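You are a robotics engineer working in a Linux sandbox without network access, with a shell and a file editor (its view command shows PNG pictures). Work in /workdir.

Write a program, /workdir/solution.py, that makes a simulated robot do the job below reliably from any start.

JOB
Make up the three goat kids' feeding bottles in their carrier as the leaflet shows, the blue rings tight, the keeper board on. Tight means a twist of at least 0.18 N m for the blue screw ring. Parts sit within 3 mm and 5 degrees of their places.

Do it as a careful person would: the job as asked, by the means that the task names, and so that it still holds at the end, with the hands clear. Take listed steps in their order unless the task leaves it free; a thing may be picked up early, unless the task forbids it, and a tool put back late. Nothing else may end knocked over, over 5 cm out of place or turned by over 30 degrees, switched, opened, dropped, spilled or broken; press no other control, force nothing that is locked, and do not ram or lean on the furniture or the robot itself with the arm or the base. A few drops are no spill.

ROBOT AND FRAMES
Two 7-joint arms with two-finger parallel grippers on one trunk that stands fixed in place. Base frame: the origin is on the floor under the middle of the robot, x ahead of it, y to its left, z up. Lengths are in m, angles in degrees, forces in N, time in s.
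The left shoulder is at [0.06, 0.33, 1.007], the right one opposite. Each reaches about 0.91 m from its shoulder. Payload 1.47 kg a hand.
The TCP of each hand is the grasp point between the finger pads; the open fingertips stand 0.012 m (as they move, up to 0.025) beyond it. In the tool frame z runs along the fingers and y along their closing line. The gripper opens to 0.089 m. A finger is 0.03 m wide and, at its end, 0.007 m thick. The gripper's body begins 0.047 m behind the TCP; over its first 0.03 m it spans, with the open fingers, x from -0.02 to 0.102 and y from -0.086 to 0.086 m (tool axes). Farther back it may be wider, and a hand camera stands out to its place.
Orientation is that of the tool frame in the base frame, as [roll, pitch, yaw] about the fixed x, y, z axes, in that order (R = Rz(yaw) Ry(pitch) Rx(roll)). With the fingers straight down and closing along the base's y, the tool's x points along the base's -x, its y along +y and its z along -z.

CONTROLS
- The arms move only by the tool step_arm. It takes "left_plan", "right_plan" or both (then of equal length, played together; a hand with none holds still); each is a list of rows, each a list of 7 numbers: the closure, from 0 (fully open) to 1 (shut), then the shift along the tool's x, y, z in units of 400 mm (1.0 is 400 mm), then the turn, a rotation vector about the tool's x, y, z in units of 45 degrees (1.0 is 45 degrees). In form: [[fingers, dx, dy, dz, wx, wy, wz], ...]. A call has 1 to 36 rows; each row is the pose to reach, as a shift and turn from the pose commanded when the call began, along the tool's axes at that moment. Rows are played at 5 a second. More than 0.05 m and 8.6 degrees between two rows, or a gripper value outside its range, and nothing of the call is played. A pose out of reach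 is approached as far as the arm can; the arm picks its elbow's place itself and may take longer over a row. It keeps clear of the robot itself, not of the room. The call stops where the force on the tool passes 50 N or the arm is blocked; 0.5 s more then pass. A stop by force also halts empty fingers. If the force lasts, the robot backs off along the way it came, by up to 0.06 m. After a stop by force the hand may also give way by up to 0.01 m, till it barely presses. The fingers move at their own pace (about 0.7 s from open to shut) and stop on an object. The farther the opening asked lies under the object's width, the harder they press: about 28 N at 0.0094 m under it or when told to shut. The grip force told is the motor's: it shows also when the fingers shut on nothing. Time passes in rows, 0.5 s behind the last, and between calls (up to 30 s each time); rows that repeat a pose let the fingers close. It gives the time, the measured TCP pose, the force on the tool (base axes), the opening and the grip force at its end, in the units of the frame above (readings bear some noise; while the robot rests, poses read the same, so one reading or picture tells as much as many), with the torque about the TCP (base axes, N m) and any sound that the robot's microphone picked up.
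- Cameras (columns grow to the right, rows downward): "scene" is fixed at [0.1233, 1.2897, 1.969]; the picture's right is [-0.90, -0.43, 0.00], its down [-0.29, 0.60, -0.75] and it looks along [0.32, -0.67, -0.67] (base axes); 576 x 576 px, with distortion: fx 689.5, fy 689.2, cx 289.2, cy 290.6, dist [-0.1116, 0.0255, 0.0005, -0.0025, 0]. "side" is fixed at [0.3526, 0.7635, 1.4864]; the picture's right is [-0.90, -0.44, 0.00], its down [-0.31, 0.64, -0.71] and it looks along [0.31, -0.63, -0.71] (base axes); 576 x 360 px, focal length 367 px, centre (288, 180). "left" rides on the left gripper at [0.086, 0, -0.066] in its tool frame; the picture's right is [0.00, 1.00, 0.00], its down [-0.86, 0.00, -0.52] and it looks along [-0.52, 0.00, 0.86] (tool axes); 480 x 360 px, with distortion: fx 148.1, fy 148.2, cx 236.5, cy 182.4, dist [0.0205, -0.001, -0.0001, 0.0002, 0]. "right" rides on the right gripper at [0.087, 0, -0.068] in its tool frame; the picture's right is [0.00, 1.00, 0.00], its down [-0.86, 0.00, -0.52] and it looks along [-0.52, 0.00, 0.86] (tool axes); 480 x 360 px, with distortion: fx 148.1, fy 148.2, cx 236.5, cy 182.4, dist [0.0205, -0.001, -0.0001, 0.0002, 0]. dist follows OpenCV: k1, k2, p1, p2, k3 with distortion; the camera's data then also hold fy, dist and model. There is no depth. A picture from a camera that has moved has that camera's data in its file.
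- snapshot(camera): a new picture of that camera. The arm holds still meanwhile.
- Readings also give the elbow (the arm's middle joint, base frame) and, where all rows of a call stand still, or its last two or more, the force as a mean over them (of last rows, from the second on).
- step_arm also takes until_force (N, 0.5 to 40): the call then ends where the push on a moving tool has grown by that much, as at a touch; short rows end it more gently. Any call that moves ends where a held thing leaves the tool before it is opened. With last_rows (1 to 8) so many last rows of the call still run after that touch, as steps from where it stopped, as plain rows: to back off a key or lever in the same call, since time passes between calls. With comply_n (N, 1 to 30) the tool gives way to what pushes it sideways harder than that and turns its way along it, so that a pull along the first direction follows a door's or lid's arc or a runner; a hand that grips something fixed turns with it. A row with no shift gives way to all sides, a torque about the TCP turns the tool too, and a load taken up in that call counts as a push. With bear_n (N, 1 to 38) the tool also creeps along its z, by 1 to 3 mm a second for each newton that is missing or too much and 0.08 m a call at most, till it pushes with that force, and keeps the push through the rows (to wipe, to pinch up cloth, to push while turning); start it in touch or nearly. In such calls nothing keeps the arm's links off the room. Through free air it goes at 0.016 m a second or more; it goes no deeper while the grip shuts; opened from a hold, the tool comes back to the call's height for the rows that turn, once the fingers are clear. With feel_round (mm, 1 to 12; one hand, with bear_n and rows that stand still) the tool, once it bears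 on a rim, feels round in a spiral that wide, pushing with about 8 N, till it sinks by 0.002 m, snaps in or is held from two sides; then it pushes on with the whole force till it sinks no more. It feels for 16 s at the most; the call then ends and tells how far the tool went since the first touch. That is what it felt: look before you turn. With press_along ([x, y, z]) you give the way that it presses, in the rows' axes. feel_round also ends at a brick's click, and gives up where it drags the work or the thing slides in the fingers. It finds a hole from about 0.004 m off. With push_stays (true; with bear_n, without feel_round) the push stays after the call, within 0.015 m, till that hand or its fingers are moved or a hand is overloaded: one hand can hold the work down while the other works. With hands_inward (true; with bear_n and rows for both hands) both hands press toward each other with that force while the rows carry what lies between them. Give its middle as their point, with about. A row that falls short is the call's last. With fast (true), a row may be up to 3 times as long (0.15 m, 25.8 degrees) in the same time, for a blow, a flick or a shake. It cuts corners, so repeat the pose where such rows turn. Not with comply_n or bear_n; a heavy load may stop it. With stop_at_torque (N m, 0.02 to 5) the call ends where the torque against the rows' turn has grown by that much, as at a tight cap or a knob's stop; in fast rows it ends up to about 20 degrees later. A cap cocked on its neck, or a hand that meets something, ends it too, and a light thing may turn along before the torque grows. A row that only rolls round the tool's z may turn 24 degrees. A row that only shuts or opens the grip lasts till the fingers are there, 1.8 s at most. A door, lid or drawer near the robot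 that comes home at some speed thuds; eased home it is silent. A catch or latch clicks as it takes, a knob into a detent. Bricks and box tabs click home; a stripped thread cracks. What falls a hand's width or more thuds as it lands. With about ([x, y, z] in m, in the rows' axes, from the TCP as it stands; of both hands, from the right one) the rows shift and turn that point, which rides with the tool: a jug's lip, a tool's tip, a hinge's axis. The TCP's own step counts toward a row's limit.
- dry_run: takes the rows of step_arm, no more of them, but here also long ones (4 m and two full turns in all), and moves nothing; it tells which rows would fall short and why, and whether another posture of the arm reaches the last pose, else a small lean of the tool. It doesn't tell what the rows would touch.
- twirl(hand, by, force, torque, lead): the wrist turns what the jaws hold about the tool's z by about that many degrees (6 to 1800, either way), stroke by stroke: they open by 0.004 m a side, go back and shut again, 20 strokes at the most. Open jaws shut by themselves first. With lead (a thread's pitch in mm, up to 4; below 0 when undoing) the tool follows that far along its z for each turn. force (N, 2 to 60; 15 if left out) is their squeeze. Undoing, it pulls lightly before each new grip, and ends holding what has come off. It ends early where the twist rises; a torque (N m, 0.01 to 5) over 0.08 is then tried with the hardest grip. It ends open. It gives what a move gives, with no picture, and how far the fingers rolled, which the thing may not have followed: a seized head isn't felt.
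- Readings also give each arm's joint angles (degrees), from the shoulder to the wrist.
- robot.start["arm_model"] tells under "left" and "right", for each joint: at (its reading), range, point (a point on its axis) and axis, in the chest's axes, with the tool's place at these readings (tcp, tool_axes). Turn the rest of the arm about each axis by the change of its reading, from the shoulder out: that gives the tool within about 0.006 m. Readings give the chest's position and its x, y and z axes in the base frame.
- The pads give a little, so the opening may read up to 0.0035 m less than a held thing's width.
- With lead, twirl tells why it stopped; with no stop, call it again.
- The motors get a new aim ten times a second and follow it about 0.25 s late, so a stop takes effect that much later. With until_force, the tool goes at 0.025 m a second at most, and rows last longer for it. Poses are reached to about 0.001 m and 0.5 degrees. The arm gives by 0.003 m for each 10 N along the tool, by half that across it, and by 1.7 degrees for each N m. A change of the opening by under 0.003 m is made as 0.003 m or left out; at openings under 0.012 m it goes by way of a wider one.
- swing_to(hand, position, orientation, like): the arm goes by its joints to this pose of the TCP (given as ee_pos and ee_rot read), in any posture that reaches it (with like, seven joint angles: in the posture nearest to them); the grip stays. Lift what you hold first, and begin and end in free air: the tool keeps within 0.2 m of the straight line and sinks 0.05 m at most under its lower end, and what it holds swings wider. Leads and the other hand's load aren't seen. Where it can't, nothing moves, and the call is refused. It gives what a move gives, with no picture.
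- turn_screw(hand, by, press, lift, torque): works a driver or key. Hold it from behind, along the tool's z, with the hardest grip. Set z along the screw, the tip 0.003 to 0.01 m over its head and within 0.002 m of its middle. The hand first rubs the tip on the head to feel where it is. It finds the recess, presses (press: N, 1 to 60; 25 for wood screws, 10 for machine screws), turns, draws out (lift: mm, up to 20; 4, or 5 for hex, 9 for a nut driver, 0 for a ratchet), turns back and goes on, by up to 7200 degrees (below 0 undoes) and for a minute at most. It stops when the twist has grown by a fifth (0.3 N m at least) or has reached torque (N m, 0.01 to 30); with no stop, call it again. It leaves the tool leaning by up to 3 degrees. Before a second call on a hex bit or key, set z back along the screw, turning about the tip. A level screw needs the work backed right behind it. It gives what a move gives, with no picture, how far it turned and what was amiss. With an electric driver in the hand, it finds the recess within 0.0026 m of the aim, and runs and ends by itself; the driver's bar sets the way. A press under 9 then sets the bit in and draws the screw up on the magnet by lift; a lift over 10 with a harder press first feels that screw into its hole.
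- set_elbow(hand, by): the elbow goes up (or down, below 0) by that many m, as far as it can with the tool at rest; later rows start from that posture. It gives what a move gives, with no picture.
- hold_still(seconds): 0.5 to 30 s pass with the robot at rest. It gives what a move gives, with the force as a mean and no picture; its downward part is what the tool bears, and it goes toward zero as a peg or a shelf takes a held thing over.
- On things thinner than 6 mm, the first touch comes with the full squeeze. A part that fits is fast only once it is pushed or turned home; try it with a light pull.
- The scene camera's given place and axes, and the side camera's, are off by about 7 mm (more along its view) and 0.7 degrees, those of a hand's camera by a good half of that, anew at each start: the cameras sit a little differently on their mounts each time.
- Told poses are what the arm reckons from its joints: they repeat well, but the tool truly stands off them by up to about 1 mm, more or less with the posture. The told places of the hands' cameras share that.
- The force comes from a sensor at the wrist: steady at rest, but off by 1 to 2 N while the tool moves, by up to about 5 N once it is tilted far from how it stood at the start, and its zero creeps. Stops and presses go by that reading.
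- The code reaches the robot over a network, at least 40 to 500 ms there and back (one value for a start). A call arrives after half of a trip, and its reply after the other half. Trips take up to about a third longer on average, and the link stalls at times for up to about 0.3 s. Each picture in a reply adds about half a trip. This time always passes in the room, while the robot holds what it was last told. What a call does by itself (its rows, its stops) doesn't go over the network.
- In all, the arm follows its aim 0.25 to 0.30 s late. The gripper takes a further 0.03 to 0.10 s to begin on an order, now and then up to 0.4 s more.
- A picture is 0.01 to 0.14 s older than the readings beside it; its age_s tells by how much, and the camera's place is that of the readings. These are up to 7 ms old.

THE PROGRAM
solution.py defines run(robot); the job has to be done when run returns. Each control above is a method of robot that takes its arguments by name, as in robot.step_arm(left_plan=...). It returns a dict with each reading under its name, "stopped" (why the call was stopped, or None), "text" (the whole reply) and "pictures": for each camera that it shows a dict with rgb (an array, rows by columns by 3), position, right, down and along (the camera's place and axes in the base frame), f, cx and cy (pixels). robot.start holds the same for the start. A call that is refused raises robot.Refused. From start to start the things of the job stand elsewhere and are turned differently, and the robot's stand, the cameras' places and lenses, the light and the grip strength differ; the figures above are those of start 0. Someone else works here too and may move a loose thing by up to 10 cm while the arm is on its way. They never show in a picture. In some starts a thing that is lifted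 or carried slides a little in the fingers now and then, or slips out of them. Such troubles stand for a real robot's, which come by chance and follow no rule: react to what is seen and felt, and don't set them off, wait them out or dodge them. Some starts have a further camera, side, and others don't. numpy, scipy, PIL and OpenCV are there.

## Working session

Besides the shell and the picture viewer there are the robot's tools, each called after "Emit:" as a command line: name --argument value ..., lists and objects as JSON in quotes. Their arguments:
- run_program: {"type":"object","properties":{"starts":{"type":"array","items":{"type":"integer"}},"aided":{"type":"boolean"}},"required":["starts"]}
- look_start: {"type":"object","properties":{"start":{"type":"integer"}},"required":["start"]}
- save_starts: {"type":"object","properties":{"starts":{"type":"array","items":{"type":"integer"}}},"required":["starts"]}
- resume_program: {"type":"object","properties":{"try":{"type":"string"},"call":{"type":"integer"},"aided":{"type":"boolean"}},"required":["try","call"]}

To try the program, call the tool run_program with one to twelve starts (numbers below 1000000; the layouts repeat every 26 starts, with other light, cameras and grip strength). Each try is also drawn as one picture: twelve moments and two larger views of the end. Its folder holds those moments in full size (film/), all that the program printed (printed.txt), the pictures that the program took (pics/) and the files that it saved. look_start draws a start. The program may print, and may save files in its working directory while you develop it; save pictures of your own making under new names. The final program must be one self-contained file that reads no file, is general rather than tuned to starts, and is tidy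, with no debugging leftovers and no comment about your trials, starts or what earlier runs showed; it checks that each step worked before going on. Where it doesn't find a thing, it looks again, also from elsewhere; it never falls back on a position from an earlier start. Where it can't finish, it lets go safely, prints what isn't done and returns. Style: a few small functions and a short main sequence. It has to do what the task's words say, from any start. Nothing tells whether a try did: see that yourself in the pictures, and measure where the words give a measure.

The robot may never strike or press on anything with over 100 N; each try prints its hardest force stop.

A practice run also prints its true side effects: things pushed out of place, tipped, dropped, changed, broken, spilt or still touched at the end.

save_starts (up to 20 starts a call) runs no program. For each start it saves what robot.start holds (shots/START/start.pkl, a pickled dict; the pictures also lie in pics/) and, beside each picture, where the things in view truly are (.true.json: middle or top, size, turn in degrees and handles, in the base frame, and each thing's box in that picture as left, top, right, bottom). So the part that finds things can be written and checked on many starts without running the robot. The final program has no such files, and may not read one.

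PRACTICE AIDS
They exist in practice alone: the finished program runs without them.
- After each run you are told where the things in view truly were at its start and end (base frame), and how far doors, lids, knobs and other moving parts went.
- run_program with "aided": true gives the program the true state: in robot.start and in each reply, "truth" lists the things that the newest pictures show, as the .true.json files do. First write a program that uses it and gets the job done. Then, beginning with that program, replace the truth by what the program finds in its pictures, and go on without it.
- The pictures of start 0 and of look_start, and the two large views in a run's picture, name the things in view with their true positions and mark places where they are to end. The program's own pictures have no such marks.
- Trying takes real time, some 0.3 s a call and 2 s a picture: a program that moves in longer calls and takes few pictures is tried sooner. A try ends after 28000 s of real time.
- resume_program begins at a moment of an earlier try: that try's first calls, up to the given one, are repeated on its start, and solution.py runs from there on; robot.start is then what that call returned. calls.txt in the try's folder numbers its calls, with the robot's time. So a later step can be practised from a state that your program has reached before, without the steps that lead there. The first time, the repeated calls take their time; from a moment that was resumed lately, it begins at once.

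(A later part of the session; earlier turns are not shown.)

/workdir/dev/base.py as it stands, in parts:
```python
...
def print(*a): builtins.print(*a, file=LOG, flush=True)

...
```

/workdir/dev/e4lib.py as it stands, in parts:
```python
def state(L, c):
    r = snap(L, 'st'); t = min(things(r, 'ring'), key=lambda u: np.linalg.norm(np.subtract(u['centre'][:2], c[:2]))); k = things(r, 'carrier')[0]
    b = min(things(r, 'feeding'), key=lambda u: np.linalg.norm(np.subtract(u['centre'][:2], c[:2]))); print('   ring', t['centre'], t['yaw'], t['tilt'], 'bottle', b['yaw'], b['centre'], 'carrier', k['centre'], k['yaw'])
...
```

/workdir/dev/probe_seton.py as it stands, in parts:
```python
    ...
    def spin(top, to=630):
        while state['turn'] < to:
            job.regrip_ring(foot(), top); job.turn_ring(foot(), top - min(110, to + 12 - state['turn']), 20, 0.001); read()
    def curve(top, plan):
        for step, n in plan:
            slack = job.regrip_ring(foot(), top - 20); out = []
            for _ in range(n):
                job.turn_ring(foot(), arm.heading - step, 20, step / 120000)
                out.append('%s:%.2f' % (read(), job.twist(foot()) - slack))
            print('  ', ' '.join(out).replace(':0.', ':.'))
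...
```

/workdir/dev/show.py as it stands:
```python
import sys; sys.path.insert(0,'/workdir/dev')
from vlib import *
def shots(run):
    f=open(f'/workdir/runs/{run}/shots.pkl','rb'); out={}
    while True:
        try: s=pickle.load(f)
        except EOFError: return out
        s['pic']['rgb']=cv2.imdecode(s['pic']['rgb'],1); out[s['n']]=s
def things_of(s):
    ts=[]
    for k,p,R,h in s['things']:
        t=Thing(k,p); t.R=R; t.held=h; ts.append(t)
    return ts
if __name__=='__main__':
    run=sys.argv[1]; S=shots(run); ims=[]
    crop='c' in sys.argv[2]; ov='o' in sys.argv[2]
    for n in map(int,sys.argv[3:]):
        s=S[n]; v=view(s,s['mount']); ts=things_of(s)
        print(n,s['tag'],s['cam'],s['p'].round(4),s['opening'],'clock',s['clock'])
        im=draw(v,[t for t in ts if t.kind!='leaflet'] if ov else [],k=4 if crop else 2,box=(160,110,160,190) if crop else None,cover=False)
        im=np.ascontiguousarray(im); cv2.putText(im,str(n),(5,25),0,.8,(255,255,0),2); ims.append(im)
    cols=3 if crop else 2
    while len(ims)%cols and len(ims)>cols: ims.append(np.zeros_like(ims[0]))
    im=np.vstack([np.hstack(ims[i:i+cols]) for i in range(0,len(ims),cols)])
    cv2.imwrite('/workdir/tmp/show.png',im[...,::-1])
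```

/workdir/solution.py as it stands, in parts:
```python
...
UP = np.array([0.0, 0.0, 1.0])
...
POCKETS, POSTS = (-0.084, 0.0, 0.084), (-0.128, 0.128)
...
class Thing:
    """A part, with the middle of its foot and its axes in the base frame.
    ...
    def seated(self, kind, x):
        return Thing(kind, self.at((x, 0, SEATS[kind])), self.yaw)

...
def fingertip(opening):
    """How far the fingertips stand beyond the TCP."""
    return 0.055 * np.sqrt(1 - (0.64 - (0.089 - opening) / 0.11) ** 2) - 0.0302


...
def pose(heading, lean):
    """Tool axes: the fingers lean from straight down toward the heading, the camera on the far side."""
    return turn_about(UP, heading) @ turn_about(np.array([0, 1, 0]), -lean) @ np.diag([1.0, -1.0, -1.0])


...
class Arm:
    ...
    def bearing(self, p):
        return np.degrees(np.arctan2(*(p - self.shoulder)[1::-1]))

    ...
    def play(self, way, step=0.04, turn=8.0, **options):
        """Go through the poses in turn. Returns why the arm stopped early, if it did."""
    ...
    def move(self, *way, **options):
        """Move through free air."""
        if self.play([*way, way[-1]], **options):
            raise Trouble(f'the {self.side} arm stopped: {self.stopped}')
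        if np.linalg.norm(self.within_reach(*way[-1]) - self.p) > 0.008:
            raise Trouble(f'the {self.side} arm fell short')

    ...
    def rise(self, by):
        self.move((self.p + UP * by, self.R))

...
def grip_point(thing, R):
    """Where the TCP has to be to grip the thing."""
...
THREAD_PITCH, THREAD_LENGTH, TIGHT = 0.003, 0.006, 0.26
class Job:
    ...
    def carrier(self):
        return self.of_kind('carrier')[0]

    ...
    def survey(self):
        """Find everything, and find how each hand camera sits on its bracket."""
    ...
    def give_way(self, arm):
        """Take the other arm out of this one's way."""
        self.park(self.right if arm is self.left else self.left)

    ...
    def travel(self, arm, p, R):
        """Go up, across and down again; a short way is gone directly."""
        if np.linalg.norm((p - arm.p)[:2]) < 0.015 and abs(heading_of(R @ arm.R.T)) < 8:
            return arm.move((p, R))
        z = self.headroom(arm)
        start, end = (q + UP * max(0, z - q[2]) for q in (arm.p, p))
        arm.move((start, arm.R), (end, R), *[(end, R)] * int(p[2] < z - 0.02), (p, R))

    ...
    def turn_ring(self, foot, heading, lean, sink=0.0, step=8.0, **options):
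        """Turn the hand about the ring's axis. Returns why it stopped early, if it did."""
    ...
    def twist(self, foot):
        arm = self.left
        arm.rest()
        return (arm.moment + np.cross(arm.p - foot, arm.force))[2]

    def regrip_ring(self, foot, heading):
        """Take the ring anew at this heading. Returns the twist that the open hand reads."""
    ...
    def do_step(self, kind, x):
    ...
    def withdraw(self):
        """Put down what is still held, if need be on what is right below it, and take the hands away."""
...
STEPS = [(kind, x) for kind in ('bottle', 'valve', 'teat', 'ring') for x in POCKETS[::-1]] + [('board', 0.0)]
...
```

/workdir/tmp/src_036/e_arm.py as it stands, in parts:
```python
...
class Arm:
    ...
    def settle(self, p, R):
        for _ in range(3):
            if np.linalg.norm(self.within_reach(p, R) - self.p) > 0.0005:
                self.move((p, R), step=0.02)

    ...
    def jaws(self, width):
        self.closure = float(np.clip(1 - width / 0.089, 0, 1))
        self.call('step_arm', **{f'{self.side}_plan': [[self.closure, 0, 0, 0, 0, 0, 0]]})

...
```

```bash
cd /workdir
cat > dev/probe_press.py <<'E'


def screw(job, seat):
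    arm, robot = job.left, job.left.robot; state = {}
    def read():
        tr = robot.snapshot(camera='left')['truth']
        near = lambda name: min((u for u in tr if name in u['name']), key=lambda u: np.linalg.norm((u['centre'] - seat)[:2]))
        a = int(near('ring')['yaw'] - near('feeding')['yaw'])
        state['turn'] = state.get('turn', 0) + (state.get('a', a) - a + 90) % 360 - 90; state['a'] = a
        t = int(near('rubber')['yaw'] - near('feeding')['yaw']); new = abs(t - state.get('t', 999)) > 1
        if new: state['t'] = t
        return '%d' % state['turn'] + ('(t%d)' % t if new else '')
    out = [read(), 'short %.2f' % (1000 * (arm.p[2] + (arm.R @ arm.held_p)[2] - seat[2]))]
    top = arm.bearing(seat) + 55
    foot = lambda: seat + UP * max(0.001, THREAD_LENGTH - THREAD_PITCH * state['turn'] / 360)
    while state['turn'] < 665:
        job.regrip_ring(foot(), top); read()
        job.turn_ring(foot(), top - min(115, 677 - state['turn']), 20, 0.001); out.append(read())
    print(' '.join(out))
    for step, n in ((4, 12), (4, 12), (4, 12)):
        slack = job.regrip_ring(foot(), top - 20); out = []; stuck = 0
        for _ in range(n):
            job.turn_ring(foot(), arm.heading - step, 20); t = job.twist(foot()) - slack
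            out.append('%s:%.2f' % (read(), t)); stuck += t > .27
            if stuck > 1: break
        print('  ', ' '.join(out).replace(':0.', ':.'))
Job.screw = screw
def press(job, kind, x, height):
    arm, robot = job.left, job.left.robot; p = job.carrier.seated(kind, x).p
    tr = robot.snapshot(camera='left')['truth']
    p[:2] = min((u for u in tr if 'feeding' in u['name']), key=lambda u: np.linalg.norm((u['centre'] - p)[:2]))['centre'][:2]
    R = pose(arm.bearing(p), 0); arm.closure = 1.0; q = p + UP * (height + fingertip(0))
    job.travel(arm, q + UP * .04, R); arm.move((q + UP * .004, R)); arm.play([(q - UP * .004, R)], step=.002, until_force=3)
    out = ['%.4f' % arm.p[2]]
    for force in (5, 15, 30, 38, 5):
        r = robot.step_arm(left_plan=[[1, 0, 0, 0, 0, 0, 0]] * 8, bear_n=force); arm.read(r)
        out.append('%.4f/%.0f' % (arm.p[2], arm.force[2]) + ''.join(l for l in r['text'].split('\n') if 'sound' in l or 'click' in l))
    arm.rise(.05); arm.closure = .5
    tr = robot.snapshot(camera='left')['truth']
    print('press', kind, *out, min((u for u in tr if {'teat': 'rubber'}.get(kind, kind) in u['name']), key=lambda u: np.linalg.norm((u['centre'] - p)[:2]))['centre'])
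def run(robot):
    job = Job(robot); job.survey()
    for step in STEPS[:3] + [('valve', 0.0)]: job.do_step(*step)
    press(job, 'valve', 0.0, .0225)
    job.do_step('teat', 0.0)
    press(job, 'teat', 0.0, .048)
    job.do_step('ring', 0.0)
    job.withdraw()
E
cat src/*.py dev/probe_press.py > solution.py; python3 -m py_compile solution.py
```

```text
(no output)
```

Emit:
run_program --starts '[200]' --aided true

```text
start 200: the program ran to its end; ended at 416 s after 284 calls; force stops 0; side effects: none; picture: runs/052_start200/film.png
truly, at the start (base frame, m): wooden bottle carrier middle [0.718, 0.147, 0.807], turned -103.0 degrees; square feeding bottle middle [0.562, 0.378, 0.799], turned -98.0 degrees; yellow flow valve middle [0.568, -0.041, 0.751], turned -77.0 degrees; red rubber teat middle [0.648, -0.066, 0.764], turned -111.0 degrees; square feeding bottle middle [0.641, 0.533, 0.799], turned -71.0 degrees; yellow flow valve middle [0.58, -0.131, 0.751], turned -93.0 degrees; red rubber teat middle [0.678, -0.133, 0.764], turned -97.0 degrees; square feeding bottle middle [0.713, 0.391, 0.799], turned -75.0 degrees; yellow flow valve middle [0.641, -0.262, 0.751], turned -86.0 degrees; red rubber teat middle [0.725, -0.25, 0.764], turned -89.0 degrees; dark keeper board middle [0.571, 0.168, 0.746], turned -80.0 degrees; blue screw ring middle [0.761, -0.082, 0.751], turned -5.0 degrees; blue screw ring middle [0.84, -0.138, 0.751], turned 8.0 degrees; blue screw ring middle [0.855, -0.214, 0.751], turned -2.0 degrees
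truly, at the end (base frame, m): wooden bottle carrier middle [0.719, 0.147, 0.807], turned -103.0 degrees; square feeding bottle middle [0.699, 0.065, 0.814], turned -103.0 degrees; yellow flow valve middle [0.568, -0.041, 0.751], turned -77.0 degrees; red rubber teat middle [0.719, 0.146, 0.899], turned -101.0 degrees; square feeding bottle middle [0.719, 0.147, 0.814], turned -106.0 degrees; yellow flow valve middle [0.719, 0.146, 0.876], turned -70.0 degrees; red rubber teat middle [0.678, -0.133, 0.764], turned -97.0 degrees; square feeding bottle middle [0.738, 0.229, 0.814], turned -103.0 degrees; yellow flow valve middle [0.641, -0.262, 0.751], turned -86.0 degrees; red rubber teat middle [0.725, -0.25, 0.764], turned -89.0 degrees; dark keeper board middle [0.571, 0.168, 0.746], turned -80.0 degrees; blue screw ring middle [0.719, 0.147, 0.87], turned 4.0 degrees; blue screw ring middle [0.84, -0.138, 0.751], turned 8.0 degrees; blue screw ring middle [0.855, -0.214, 0.751], turned -2.0 degrees
press valve 0.9120 0.9119/5 0.9118/15 0.9121/30 0.9121/37 0.9121/5 [0.719, 0.147, 0.876]
press teat 0.9466 0.9411/3 0.9358/14 0.9336/30 0.9331/38 0.9377/7 [0.72, 0.147, 0.899]
0(t8) short 6.38 112 227 342 456 570 676
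   680:.01 684:.01 688:.03 692:.01 696:-0.00 700:-0.00 704:.06 707:.19 709:.24 710:.30 711:.23 712(t6):.17
   711:.30 712:.29
   712:.23 713:.30 714:.33
```

```bash
cd /workdir
awk '{print $1, $2, $4}' runs/049_start200/calls.txt | awk 'NR>216 && NR<300' | awk '{printf "%s%s ", (NR%12==1? "\n"$1":"$2" ":""), substr($3,1,2)}'; echo
python3 - <<'P'
import sys; sys.path.insert(0,'dev')
from show import *
S=shots('033_start117'); s=S[max(S)]
print([u for u in s['truth'] if 'ring' in u['name']][0]); print([u for u in s['truth'] if 'valve' in u['name']][:1]); print([u for u in s['truth'] if 'rubber' in u['name']][:1])
P
```

```text
217:335.8 sn st ho sn st ho sn st ho sn st st 
229:347.5 st st st ho st st ho sn st ho sn st 
241:358.8 ho sn st ho sn st ho sn st st st sw 
253:375.7 st sn st st sn st st st st sn st st 
265:394.4 st st st sw st sn st st sn st st st 
277:414.3 st st st sn st st st st st sn st sn 
289:432.1 st st st st ho st sn st sn st st 
{'name': 'blue screw ring', 'centre': [0.701, 0.076, 0.87], 'size': [0.044, 0.044, 0.022], 'yaw': -46.0, 'tilt': 0, 'foot_top_z': [0.859, 0.881]}
[{'name': 'yellow flow valve', 'centre': [0.7, 0.076, 0.876], 'size': [0.035, 0.035, 0.023], 'yaw': -79.0, 'tilt': 0, 'foot_top_z': [0.865, 0.888]}]
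[{'name': 'red rubber teat', 'centre': [0.7, 0.16, 0.899], 'size': [0.035, 0.035, 0.048], 'yaw': -92.0, 'tilt': 0, 'foot_top_z': [0.875, 0.923]}]
```

```bash
cd /workdir; cat > tmp/v.txt <<'E'
state['turn'] = 730
    curve(top, ((4, 4), (-5, 8)))
    for step in (8, 8, 20):
        slack = job.regrip_ring(foot(), top - 20); out = [read()]
        job.turn_ring(foot(), arm.heading - 60, 20, 0.0005, step=step, stop_at_torque=.17, **({'fast': True} if step > 8 else {}))
        print(out, read(), 'v', state['near']('valve')['yaw'] - state['near']('feeding')['yaw'], '%.2f' % (job.twist(foot()) - slack))
        slack = job.regrip_ring(foot(), top - 60); job.turn_ring(foot(), arm.heading + 40, 20)
    curve(top, ((4, 14),))
    print([(k, state['near'](k)['centre'], state['near'](k)['yaw'], state['near'](k)['tilt']) for k in ('feeding', 'valve', 'ring')])
E
dev/mkv
```

```text
(no output)
```

Emit:
resume_program --try "049_start200" --call 248 --aided true

```text
start 200: the program ran to its end; ended at 501 s after 148 calls; force stops 0; side effects: pw teat ring is still touched; picture: runs/053_start200/film.png
truly, at the start (base frame, m): wooden bottle carrier middle [0.718, 0.147, 0.807], turned -103.0 degrees; square feeding bottle middle [0.562, 0.378, 0.799], turned -98.0 degrees; yellow flow valve middle [0.568, -0.041, 0.751], turned -77.0 degrees; red rubber teat middle [0.648, -0.066, 0.764], turned -111.0 degrees; square feeding bottle middle [0.641, 0.533, 0.799], turned -71.0 degrees; yellow flow valve middle [0.58, -0.131, 0.751], turned -93.0 degrees; red rubber teat middle [0.678, -0.133, 0.764], turned -97.0 degrees; square feeding bottle middle [0.713, 0.391, 0.799], turned -75.0 degrees; yellow flow valve middle [0.641, -0.262,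 0.751], turned -86.0 degrees; red rubber teat middle [0.725, -0.25, 0.764], turned -89.0 degrees; dark keeper board middle [0.571, 0.168, 0.746], turned -80.0 degrees; blue screw ring middle [0.761, -0.082, 0.751], turned -5.0 degrees; blue screw ring middle [0.84, -0.138, 0.751], turned 8.0 degrees; blue screw ring middle [0.855, -0.214, 0.751], turned -2.0 degrees
truly, at the end (base frame, m): wooden bottle carrier middle [0.72, 0.147, 0.807], turned -104.0 degrees; square feeding bottle middle [0.7, 0.065, 0.814], turned -107.0 degrees; yellow flow valve middle [0.568, -0.041, 0.751], turned -77.0 degrees; red rubber teat middle [0.721, 0.146, 0.897], turned -95.0 degrees; square feeding bottle middle [0.721, 0.146, 0.814], turned -104.0 degrees; yellow flow valve middle [0.7, 0.065, 0.877], turned -80.0 degrees; red rubber teat middle [0.678, -0.133, 0.764], turned -97.0 degrees; square feeding bottle middle [0.74, 0.228, 0.814], turned -104.0 degrees; yellow flow valve middle [0.641, -0.262, 0.751], turned -86.0 degrees; red rubber teat middle [0.725, -0.25, 0.764], turned -89.0 degrees; dark keeper board middle [0.571, 0.168, 0.746], turned -80.0 degrees; blue screw ring middle [0.7, 0.065, 0.869], turned -95.0 degrees; blue screw ring middle [0.84, -0.138, 0.751], turned 8.0 degrees; blue screw ring middle [0.855, -0.214, 0.751], turned -2.0 degrees; bottle leaflet middle [0.978, 0.191, 0.873], turned -104.0 degrees
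0(r0 b4) 56 [('feeding', [0.7, 0.065, 0.814], 0), ('teat', [0.721, 0.146, 0.897], 0), ('ring', [0.7, 0.065, 0.87], 0)]
   730:.41 730:.20 730:.26 730:.43
   730:-0.01 725:-0.24 720:-0.02 716:-0.01 711:-0.00 706:-0.13 701:-0.06 696:.01
['696'] 721 v 27.0 -0.02
['685'] 739 v 27.0 0.07
['704'] 758 v 27.0 -0.05
   723:.02 726:.02 730:-0.01 734:.01 738:.02 742:.00 746:-0.00 750:.01 754:.00 758:-0.00 762(r9 b4):-0.01 766:.00 770:-0.01 774:-0.02
[('feeding', [0.7, 0.065, 0.814], -107.0, 0), ('valve', [0.7, 0.065, 0.877], -80.0, 0), ('ring', [0.7, 0.065, 0.869], -95.0, 0)]
```

```bash
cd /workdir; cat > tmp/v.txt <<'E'
def teat_test():
        arm.jaws(.055); h = arm.bearing(seat); R = pose(h + 15, 20); p = seat + UP * .036
        arm.move((arm.p + UP * .012, arm.R), (p, R)); arm.settle(p, R); slack = job.twist(p); arm.jaws(0); out = ['open %.4f' % arm.opening]
        for step in (0, -8, -8, -8, 8, 8, 8):
            if step: job.turn_ring(p, arm.heading + step, 20)
            r = read(); out.append('%s/t%d:%.2f' % (r, state['near']('rubber')['yaw'] - state['near']('feeding')['yaw'], job.twist(p) - slack))
        arm.jaws(.055); print('  teat', *out)
    spin(top, 665); print(read())
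    curve(top, ((4, 4),)); teat_test()
    curve(top, ((3, 5),)); teat_test()
    curve(top, ((3, 5),)); teat_test()
    curve(top, ((3, 5),))
E
dev/mkv
```

```text
(no output)
```

Emit:
resume_program --try "036_start200" --call 224 --aided true

```text
start 200: the program ran to its end; ended at 607 s after 224 calls; force stops 0; side effects: pw teat ring is still touched; picture: runs/054_start200/film.png
truly, at the start (base frame, m): wooden bottle carrier middle [0.718, 0.147, 0.807], turned -103.0 degrees; square feeding bottle middle [0.562, 0.378, 0.799], turned -98.0 degrees; yellow flow valve middle [0.568, -0.041, 0.751], turned -77.0 degrees; red rubber teat middle [0.648, -0.066, 0.764], turned -111.0 degrees; square feeding bottle middle [0.641, 0.533, 0.799], turned -71.0 degrees; yellow flow valve middle [0.58, -0.131, 0.751], turned -93.0 degrees; red rubber teat middle [0.678, -0.133, 0.764], turned -97.0 degrees; square feeding bottle middle [0.713, 0.391, 0.799], turned -75.0 degrees; yellow flow valve middle [0.641, -0.262, 0.751], turned -86.0 degrees; red rubber teat middle [0.725, -0.25, 0.764], turned -89.0 degrees; dark keeper board middle [0.571, 0.168, 0.746], turned -80.0 degrees; blue screw ring middle [0.761, -0.082, 0.751], turned -5.0 degrees; blue screw ring middle [0.84, -0.138, 0.751], turned 8.0 degrees; blue screw ring middle [0.855, -0.214, 0.751], turned -2.0 degrees
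truly, at the end (base frame, m): wooden bottle carrier middle [0.717, 0.148, 0.807], turned -104.0 degrees; square feeding bottle middle [0.698, 0.066, 0.814], turned -106.0 degrees; yellow flow valve middle [0.718, 0.147, 0.876], turned -58.0 degrees; red rubber teat middle [0.698, 0.065, 0.899], turned -113.0 degrees; square feeding bottle middle [0.717, 0.147, 0.814], turned -104.0 degrees; red rubber teat middle [0.718, 0.148, 0.899], turned -78.0 degrees; square feeding bottle middle [0.737, 0.23, 0.814], turned -104.0 degrees; yellow flow valve middle [0.737, 0.23, 0.876], turned -50.0 degrees; red rubber teat middle [0.737, 0.229, 0.899], turned -61.0 degrees; dark keeper board middle [0.571, 0.168, 0.746], turned -80.0 degrees; blue screw ring middle [0.698, 0.066, 0.87], turned 0.0 degrees; blue screw ring middle [0.84, -0.138, 0.751], turned 8.0 degrees; blue screw ring middle [0.855, -0.214, 0.751], turned -2.0 degrees; bottle leaflet middle [0.978, 0.191, 0.873], turned -104.0 degrees
0(r6 b4) 95 [('feeding', [0.699, 0.065, 0.814], 0), ('teat', [0.7, 0.065, 0.899], 0), ('ring', [0.7, 0.065, 0.876], 0)]
677
   681:-0.00 685:-0.00 689:.01 693:-0.00
  teat open 0.0431 693/t-3:0.01 701/t-3:0.03 707/t-2:0.21 711/t-3:0.26 711/t-4:-0.20 711/t-3:-0.13 701/t-2:-0.03
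   701:.01 703:.07 705:.12 706:.17 706:.20
  teat open 0.0431 707/t-4:0.01 709/t-4:0.23 710/t-4:0.17 711/t-5:0.29 712/t-5:-0.17 710/t-5:-0.09 701/t-4:-0.03
   701:-0.02 702:.05 704:.12 706:.15 706:.16
  teat open 0.0431 707/t-6:-0.00 710/t-5:0.24 711/t-6:0.29 713/t-7:0.35 712/t-6:-0.19 711/t-6:-0.20 703/t-5:-0.05
   702:-0.01 704:.11 706:.19 709:.26 709:.24
```

```bash
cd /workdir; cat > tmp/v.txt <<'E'
def teat_test():
        arm.jaws(.055); h = arm.bearing(seat); R = pose(h + 15, 10); p = seat + UP * .052
        arm.move((arm.p + UP * .016, arm.R), (p, R)); arm.settle(p, R); slack = job.twist(p); arm.jaws(0); out = ['open %.4f' % arm.opening]
        for step in (0, -8, -8, -8, 8, 8, 8):
            if step: job.turn_ring(p, arm.heading + step, 10)
            r = read(); out.append('%s/t%d:%.2f' % (r, state['near']('rubber')['yaw'] - state['near']('feeding')['yaw'], job.twist(p) - slack))
        arm.jaws(.055); print('  teat', *out)
    spin(top, 665); print(read())
    curve(top, ((4, 4),)); teat_test()
    curve(top, ((3, 5),)); teat_test()
    curve(top, ((3, 6),)); teat_test()
    curve(top, ((3, 5),))
E
dev/mkv
```

```text
(no output)
```

Emit:
resume_program --try "036_start200" --call 224 --aided true

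```text
start 200: the program ran to its end; ended at 607 s after 225 calls; force stops 0; side effects: pw teat ring is still touched; picture: runs/055_start200/film.png
truly, at the start (base frame, m): wooden bottle carrier middle [0.718, 0.147, 0.807], turned -103.0 degrees; square feeding bottle middle [0.562, 0.378, 0.799], turned -98.0 degrees; yellow flow valve middle [0.568, -0.041, 0.751], turned -77.0 degrees; red rubber teat middle [0.648, -0.066, 0.764], turned -111.0 degrees; square feeding bottle middle [0.641, 0.533, 0.799], turned -71.0 degrees; yellow flow valve middle [0.58, -0.131, 0.751], turned -93.0 degrees; red rubber teat middle [0.678, -0.133, 0.764], turned -97.0 degrees; square feeding bottle middle [0.713, 0.391, 0.799], turned -75.0 degrees; yellow flow valve middle [0.641, -0.262, 0.751], turned -86.0 degrees; red rubber teat middle [0.725, -0.25, 0.764], turned -89.0 degrees; dark keeper board middle [0.571, 0.168, 0.746], turned -80.0 degrees; blue screw ring middle [0.761, -0.082, 0.751], turned -5.0 degrees; blue screw ring middle [0.84, -0.138, 0.751], turned 8.0 degrees; blue screw ring middle [0.855, -0.214, 0.751], turned -2.0 degrees
truly, at the end (base frame, m): wooden bottle carrier middle [0.718, 0.148, 0.807], turned -103.0 degrees; square feeding bottle middle [0.699, 0.066, 0.814], turned -106.0 degrees; yellow flow valve middle [0.718, 0.147, 0.876], turned -58.0 degrees; red rubber teat middle [0.698, 0.066, 0.899], turned -107.0 degrees; square feeding bottle middle [0.718, 0.147, 0.814], turned -104.0 degrees; red rubber teat middle [0.718, 0.148, 0.899], turned -77.0 degrees; square feeding bottle middle [0.737, 0.23, 0.814], turned -103.0 degrees; yellow flow valve middle [0.737, 0.23, 0.876], turned -49.0 degrees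; red rubber teat middle [0.737, 0.229, 0.899], turned -61.0 degrees; dark keeper board middle [0.571, 0.168, 0.746], turned -80.0 degrees; blue screw ring middle [0.698, 0.066, 0.87], turned -2.0 degrees; blue screw ring middle [0.84, -0.138, 0.751], turned 8.0 degrees; blue screw ring middle [0.855, -0.214, 0.751], turned -2.0 degrees; bottle leaflet middle [0.978, 0.191, 0.873], turned -104.0 degrees
0(r6 b4) 95 [('feeding', [0.699, 0.065, 0.814], 0), ('teat', [0.7, 0.065, 0.899], 0), ('ring', [0.7, 0.065, 0.876], 0)]
677
   681:.03 685:-0.01 689:-0.00 693:.02
  teat open 0.0216 693/t-3:-0.01 696/t-11:0.00 698/t-13:0.23 699/t-14:0.21 698/t-13:-0.14 692/t-4:-0.01 692(r1 b5)/t3:-0.01
   692(r0 b4):.01 694:.02 698:-0.00 701:.03 703:.07
  teat open 0.0221 703/t1:0.00 704/t1:0.19 704/t1:0.22 703/t2:0.23 703/t1:-0.23 703/t2:-0.22 703/t2:-0.14
   703:.01 704:.10 706:.21 708:.24 708:.18 708:.22
  teat open 0.0216 709/t0:0.01 708/t1:0.24 708/t1:0.22 708/t1:0.22 709/t0:-0.23 709/t0:-0.23 709/t0:-0.22
   709:.00 709:.27 709:.32 710:.33 711:.29
```

```bash
cd /workdir
cat > dev/retest.py <<'E'

_do = Job.do_step
def do_step(job, kind, x):
    if kind == 'board':
        arm, robot = job.left, job.left.robot; res = []
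        for at in POCKETS[::-1]:
            seat = job.carrier.seated('ring', at).p; R = pose(arm.bearing(seat) + 20, 20); foot = seat + UP * .002
            arm.closure = 1 - .056 / .089; job.give_way(arm); job.travel(arm, grip_point(Thing('ring', foot), R) + UP * .06, R)
            def near(name):
                return min((u for u in tr if name in u['name']), key=lambda u: np.linalg.norm((u['centre'] - seat)[:2]))
            tr = robot.snapshot(camera='left')['truth']; foot[:2] = near('ring')['centre'][:2]; a0 = near('ring')['yaw'] - near('feeding')['yaw']
            p = grip_point(Thing('ring', foot), R); arm.move((p + UP * .06, R), (p, R))
            slack = job.regrip_ring(foot, arm.heading); grip = G['last']['left_grip_force']; out = []
            for _ in range(8):
                job.turn_ring(foot, arm.heading - 2, 20); out.append(job.twist(foot) - slack)
                if out[-1] > .2: break
            arm.jaws(.052); tr = robot.snapshot(camera='left')['truth']
            res.append('%+d:%.2f/%d' % ((a0 - near('ring')['yaw'] + near('feeding')['yaw'] + 180) % 360 - 180, max(out), len(out)))
            arm.rise(.06)
        builtins.print('retest grip', grip, *res)
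    return _do(job, kind, x)
Job.do_step = do_step
E
dev/mk h; cat dev/retest.py >> solution.py; python3 -m py_compile solution.py
```

```text
1184 solution.py
```

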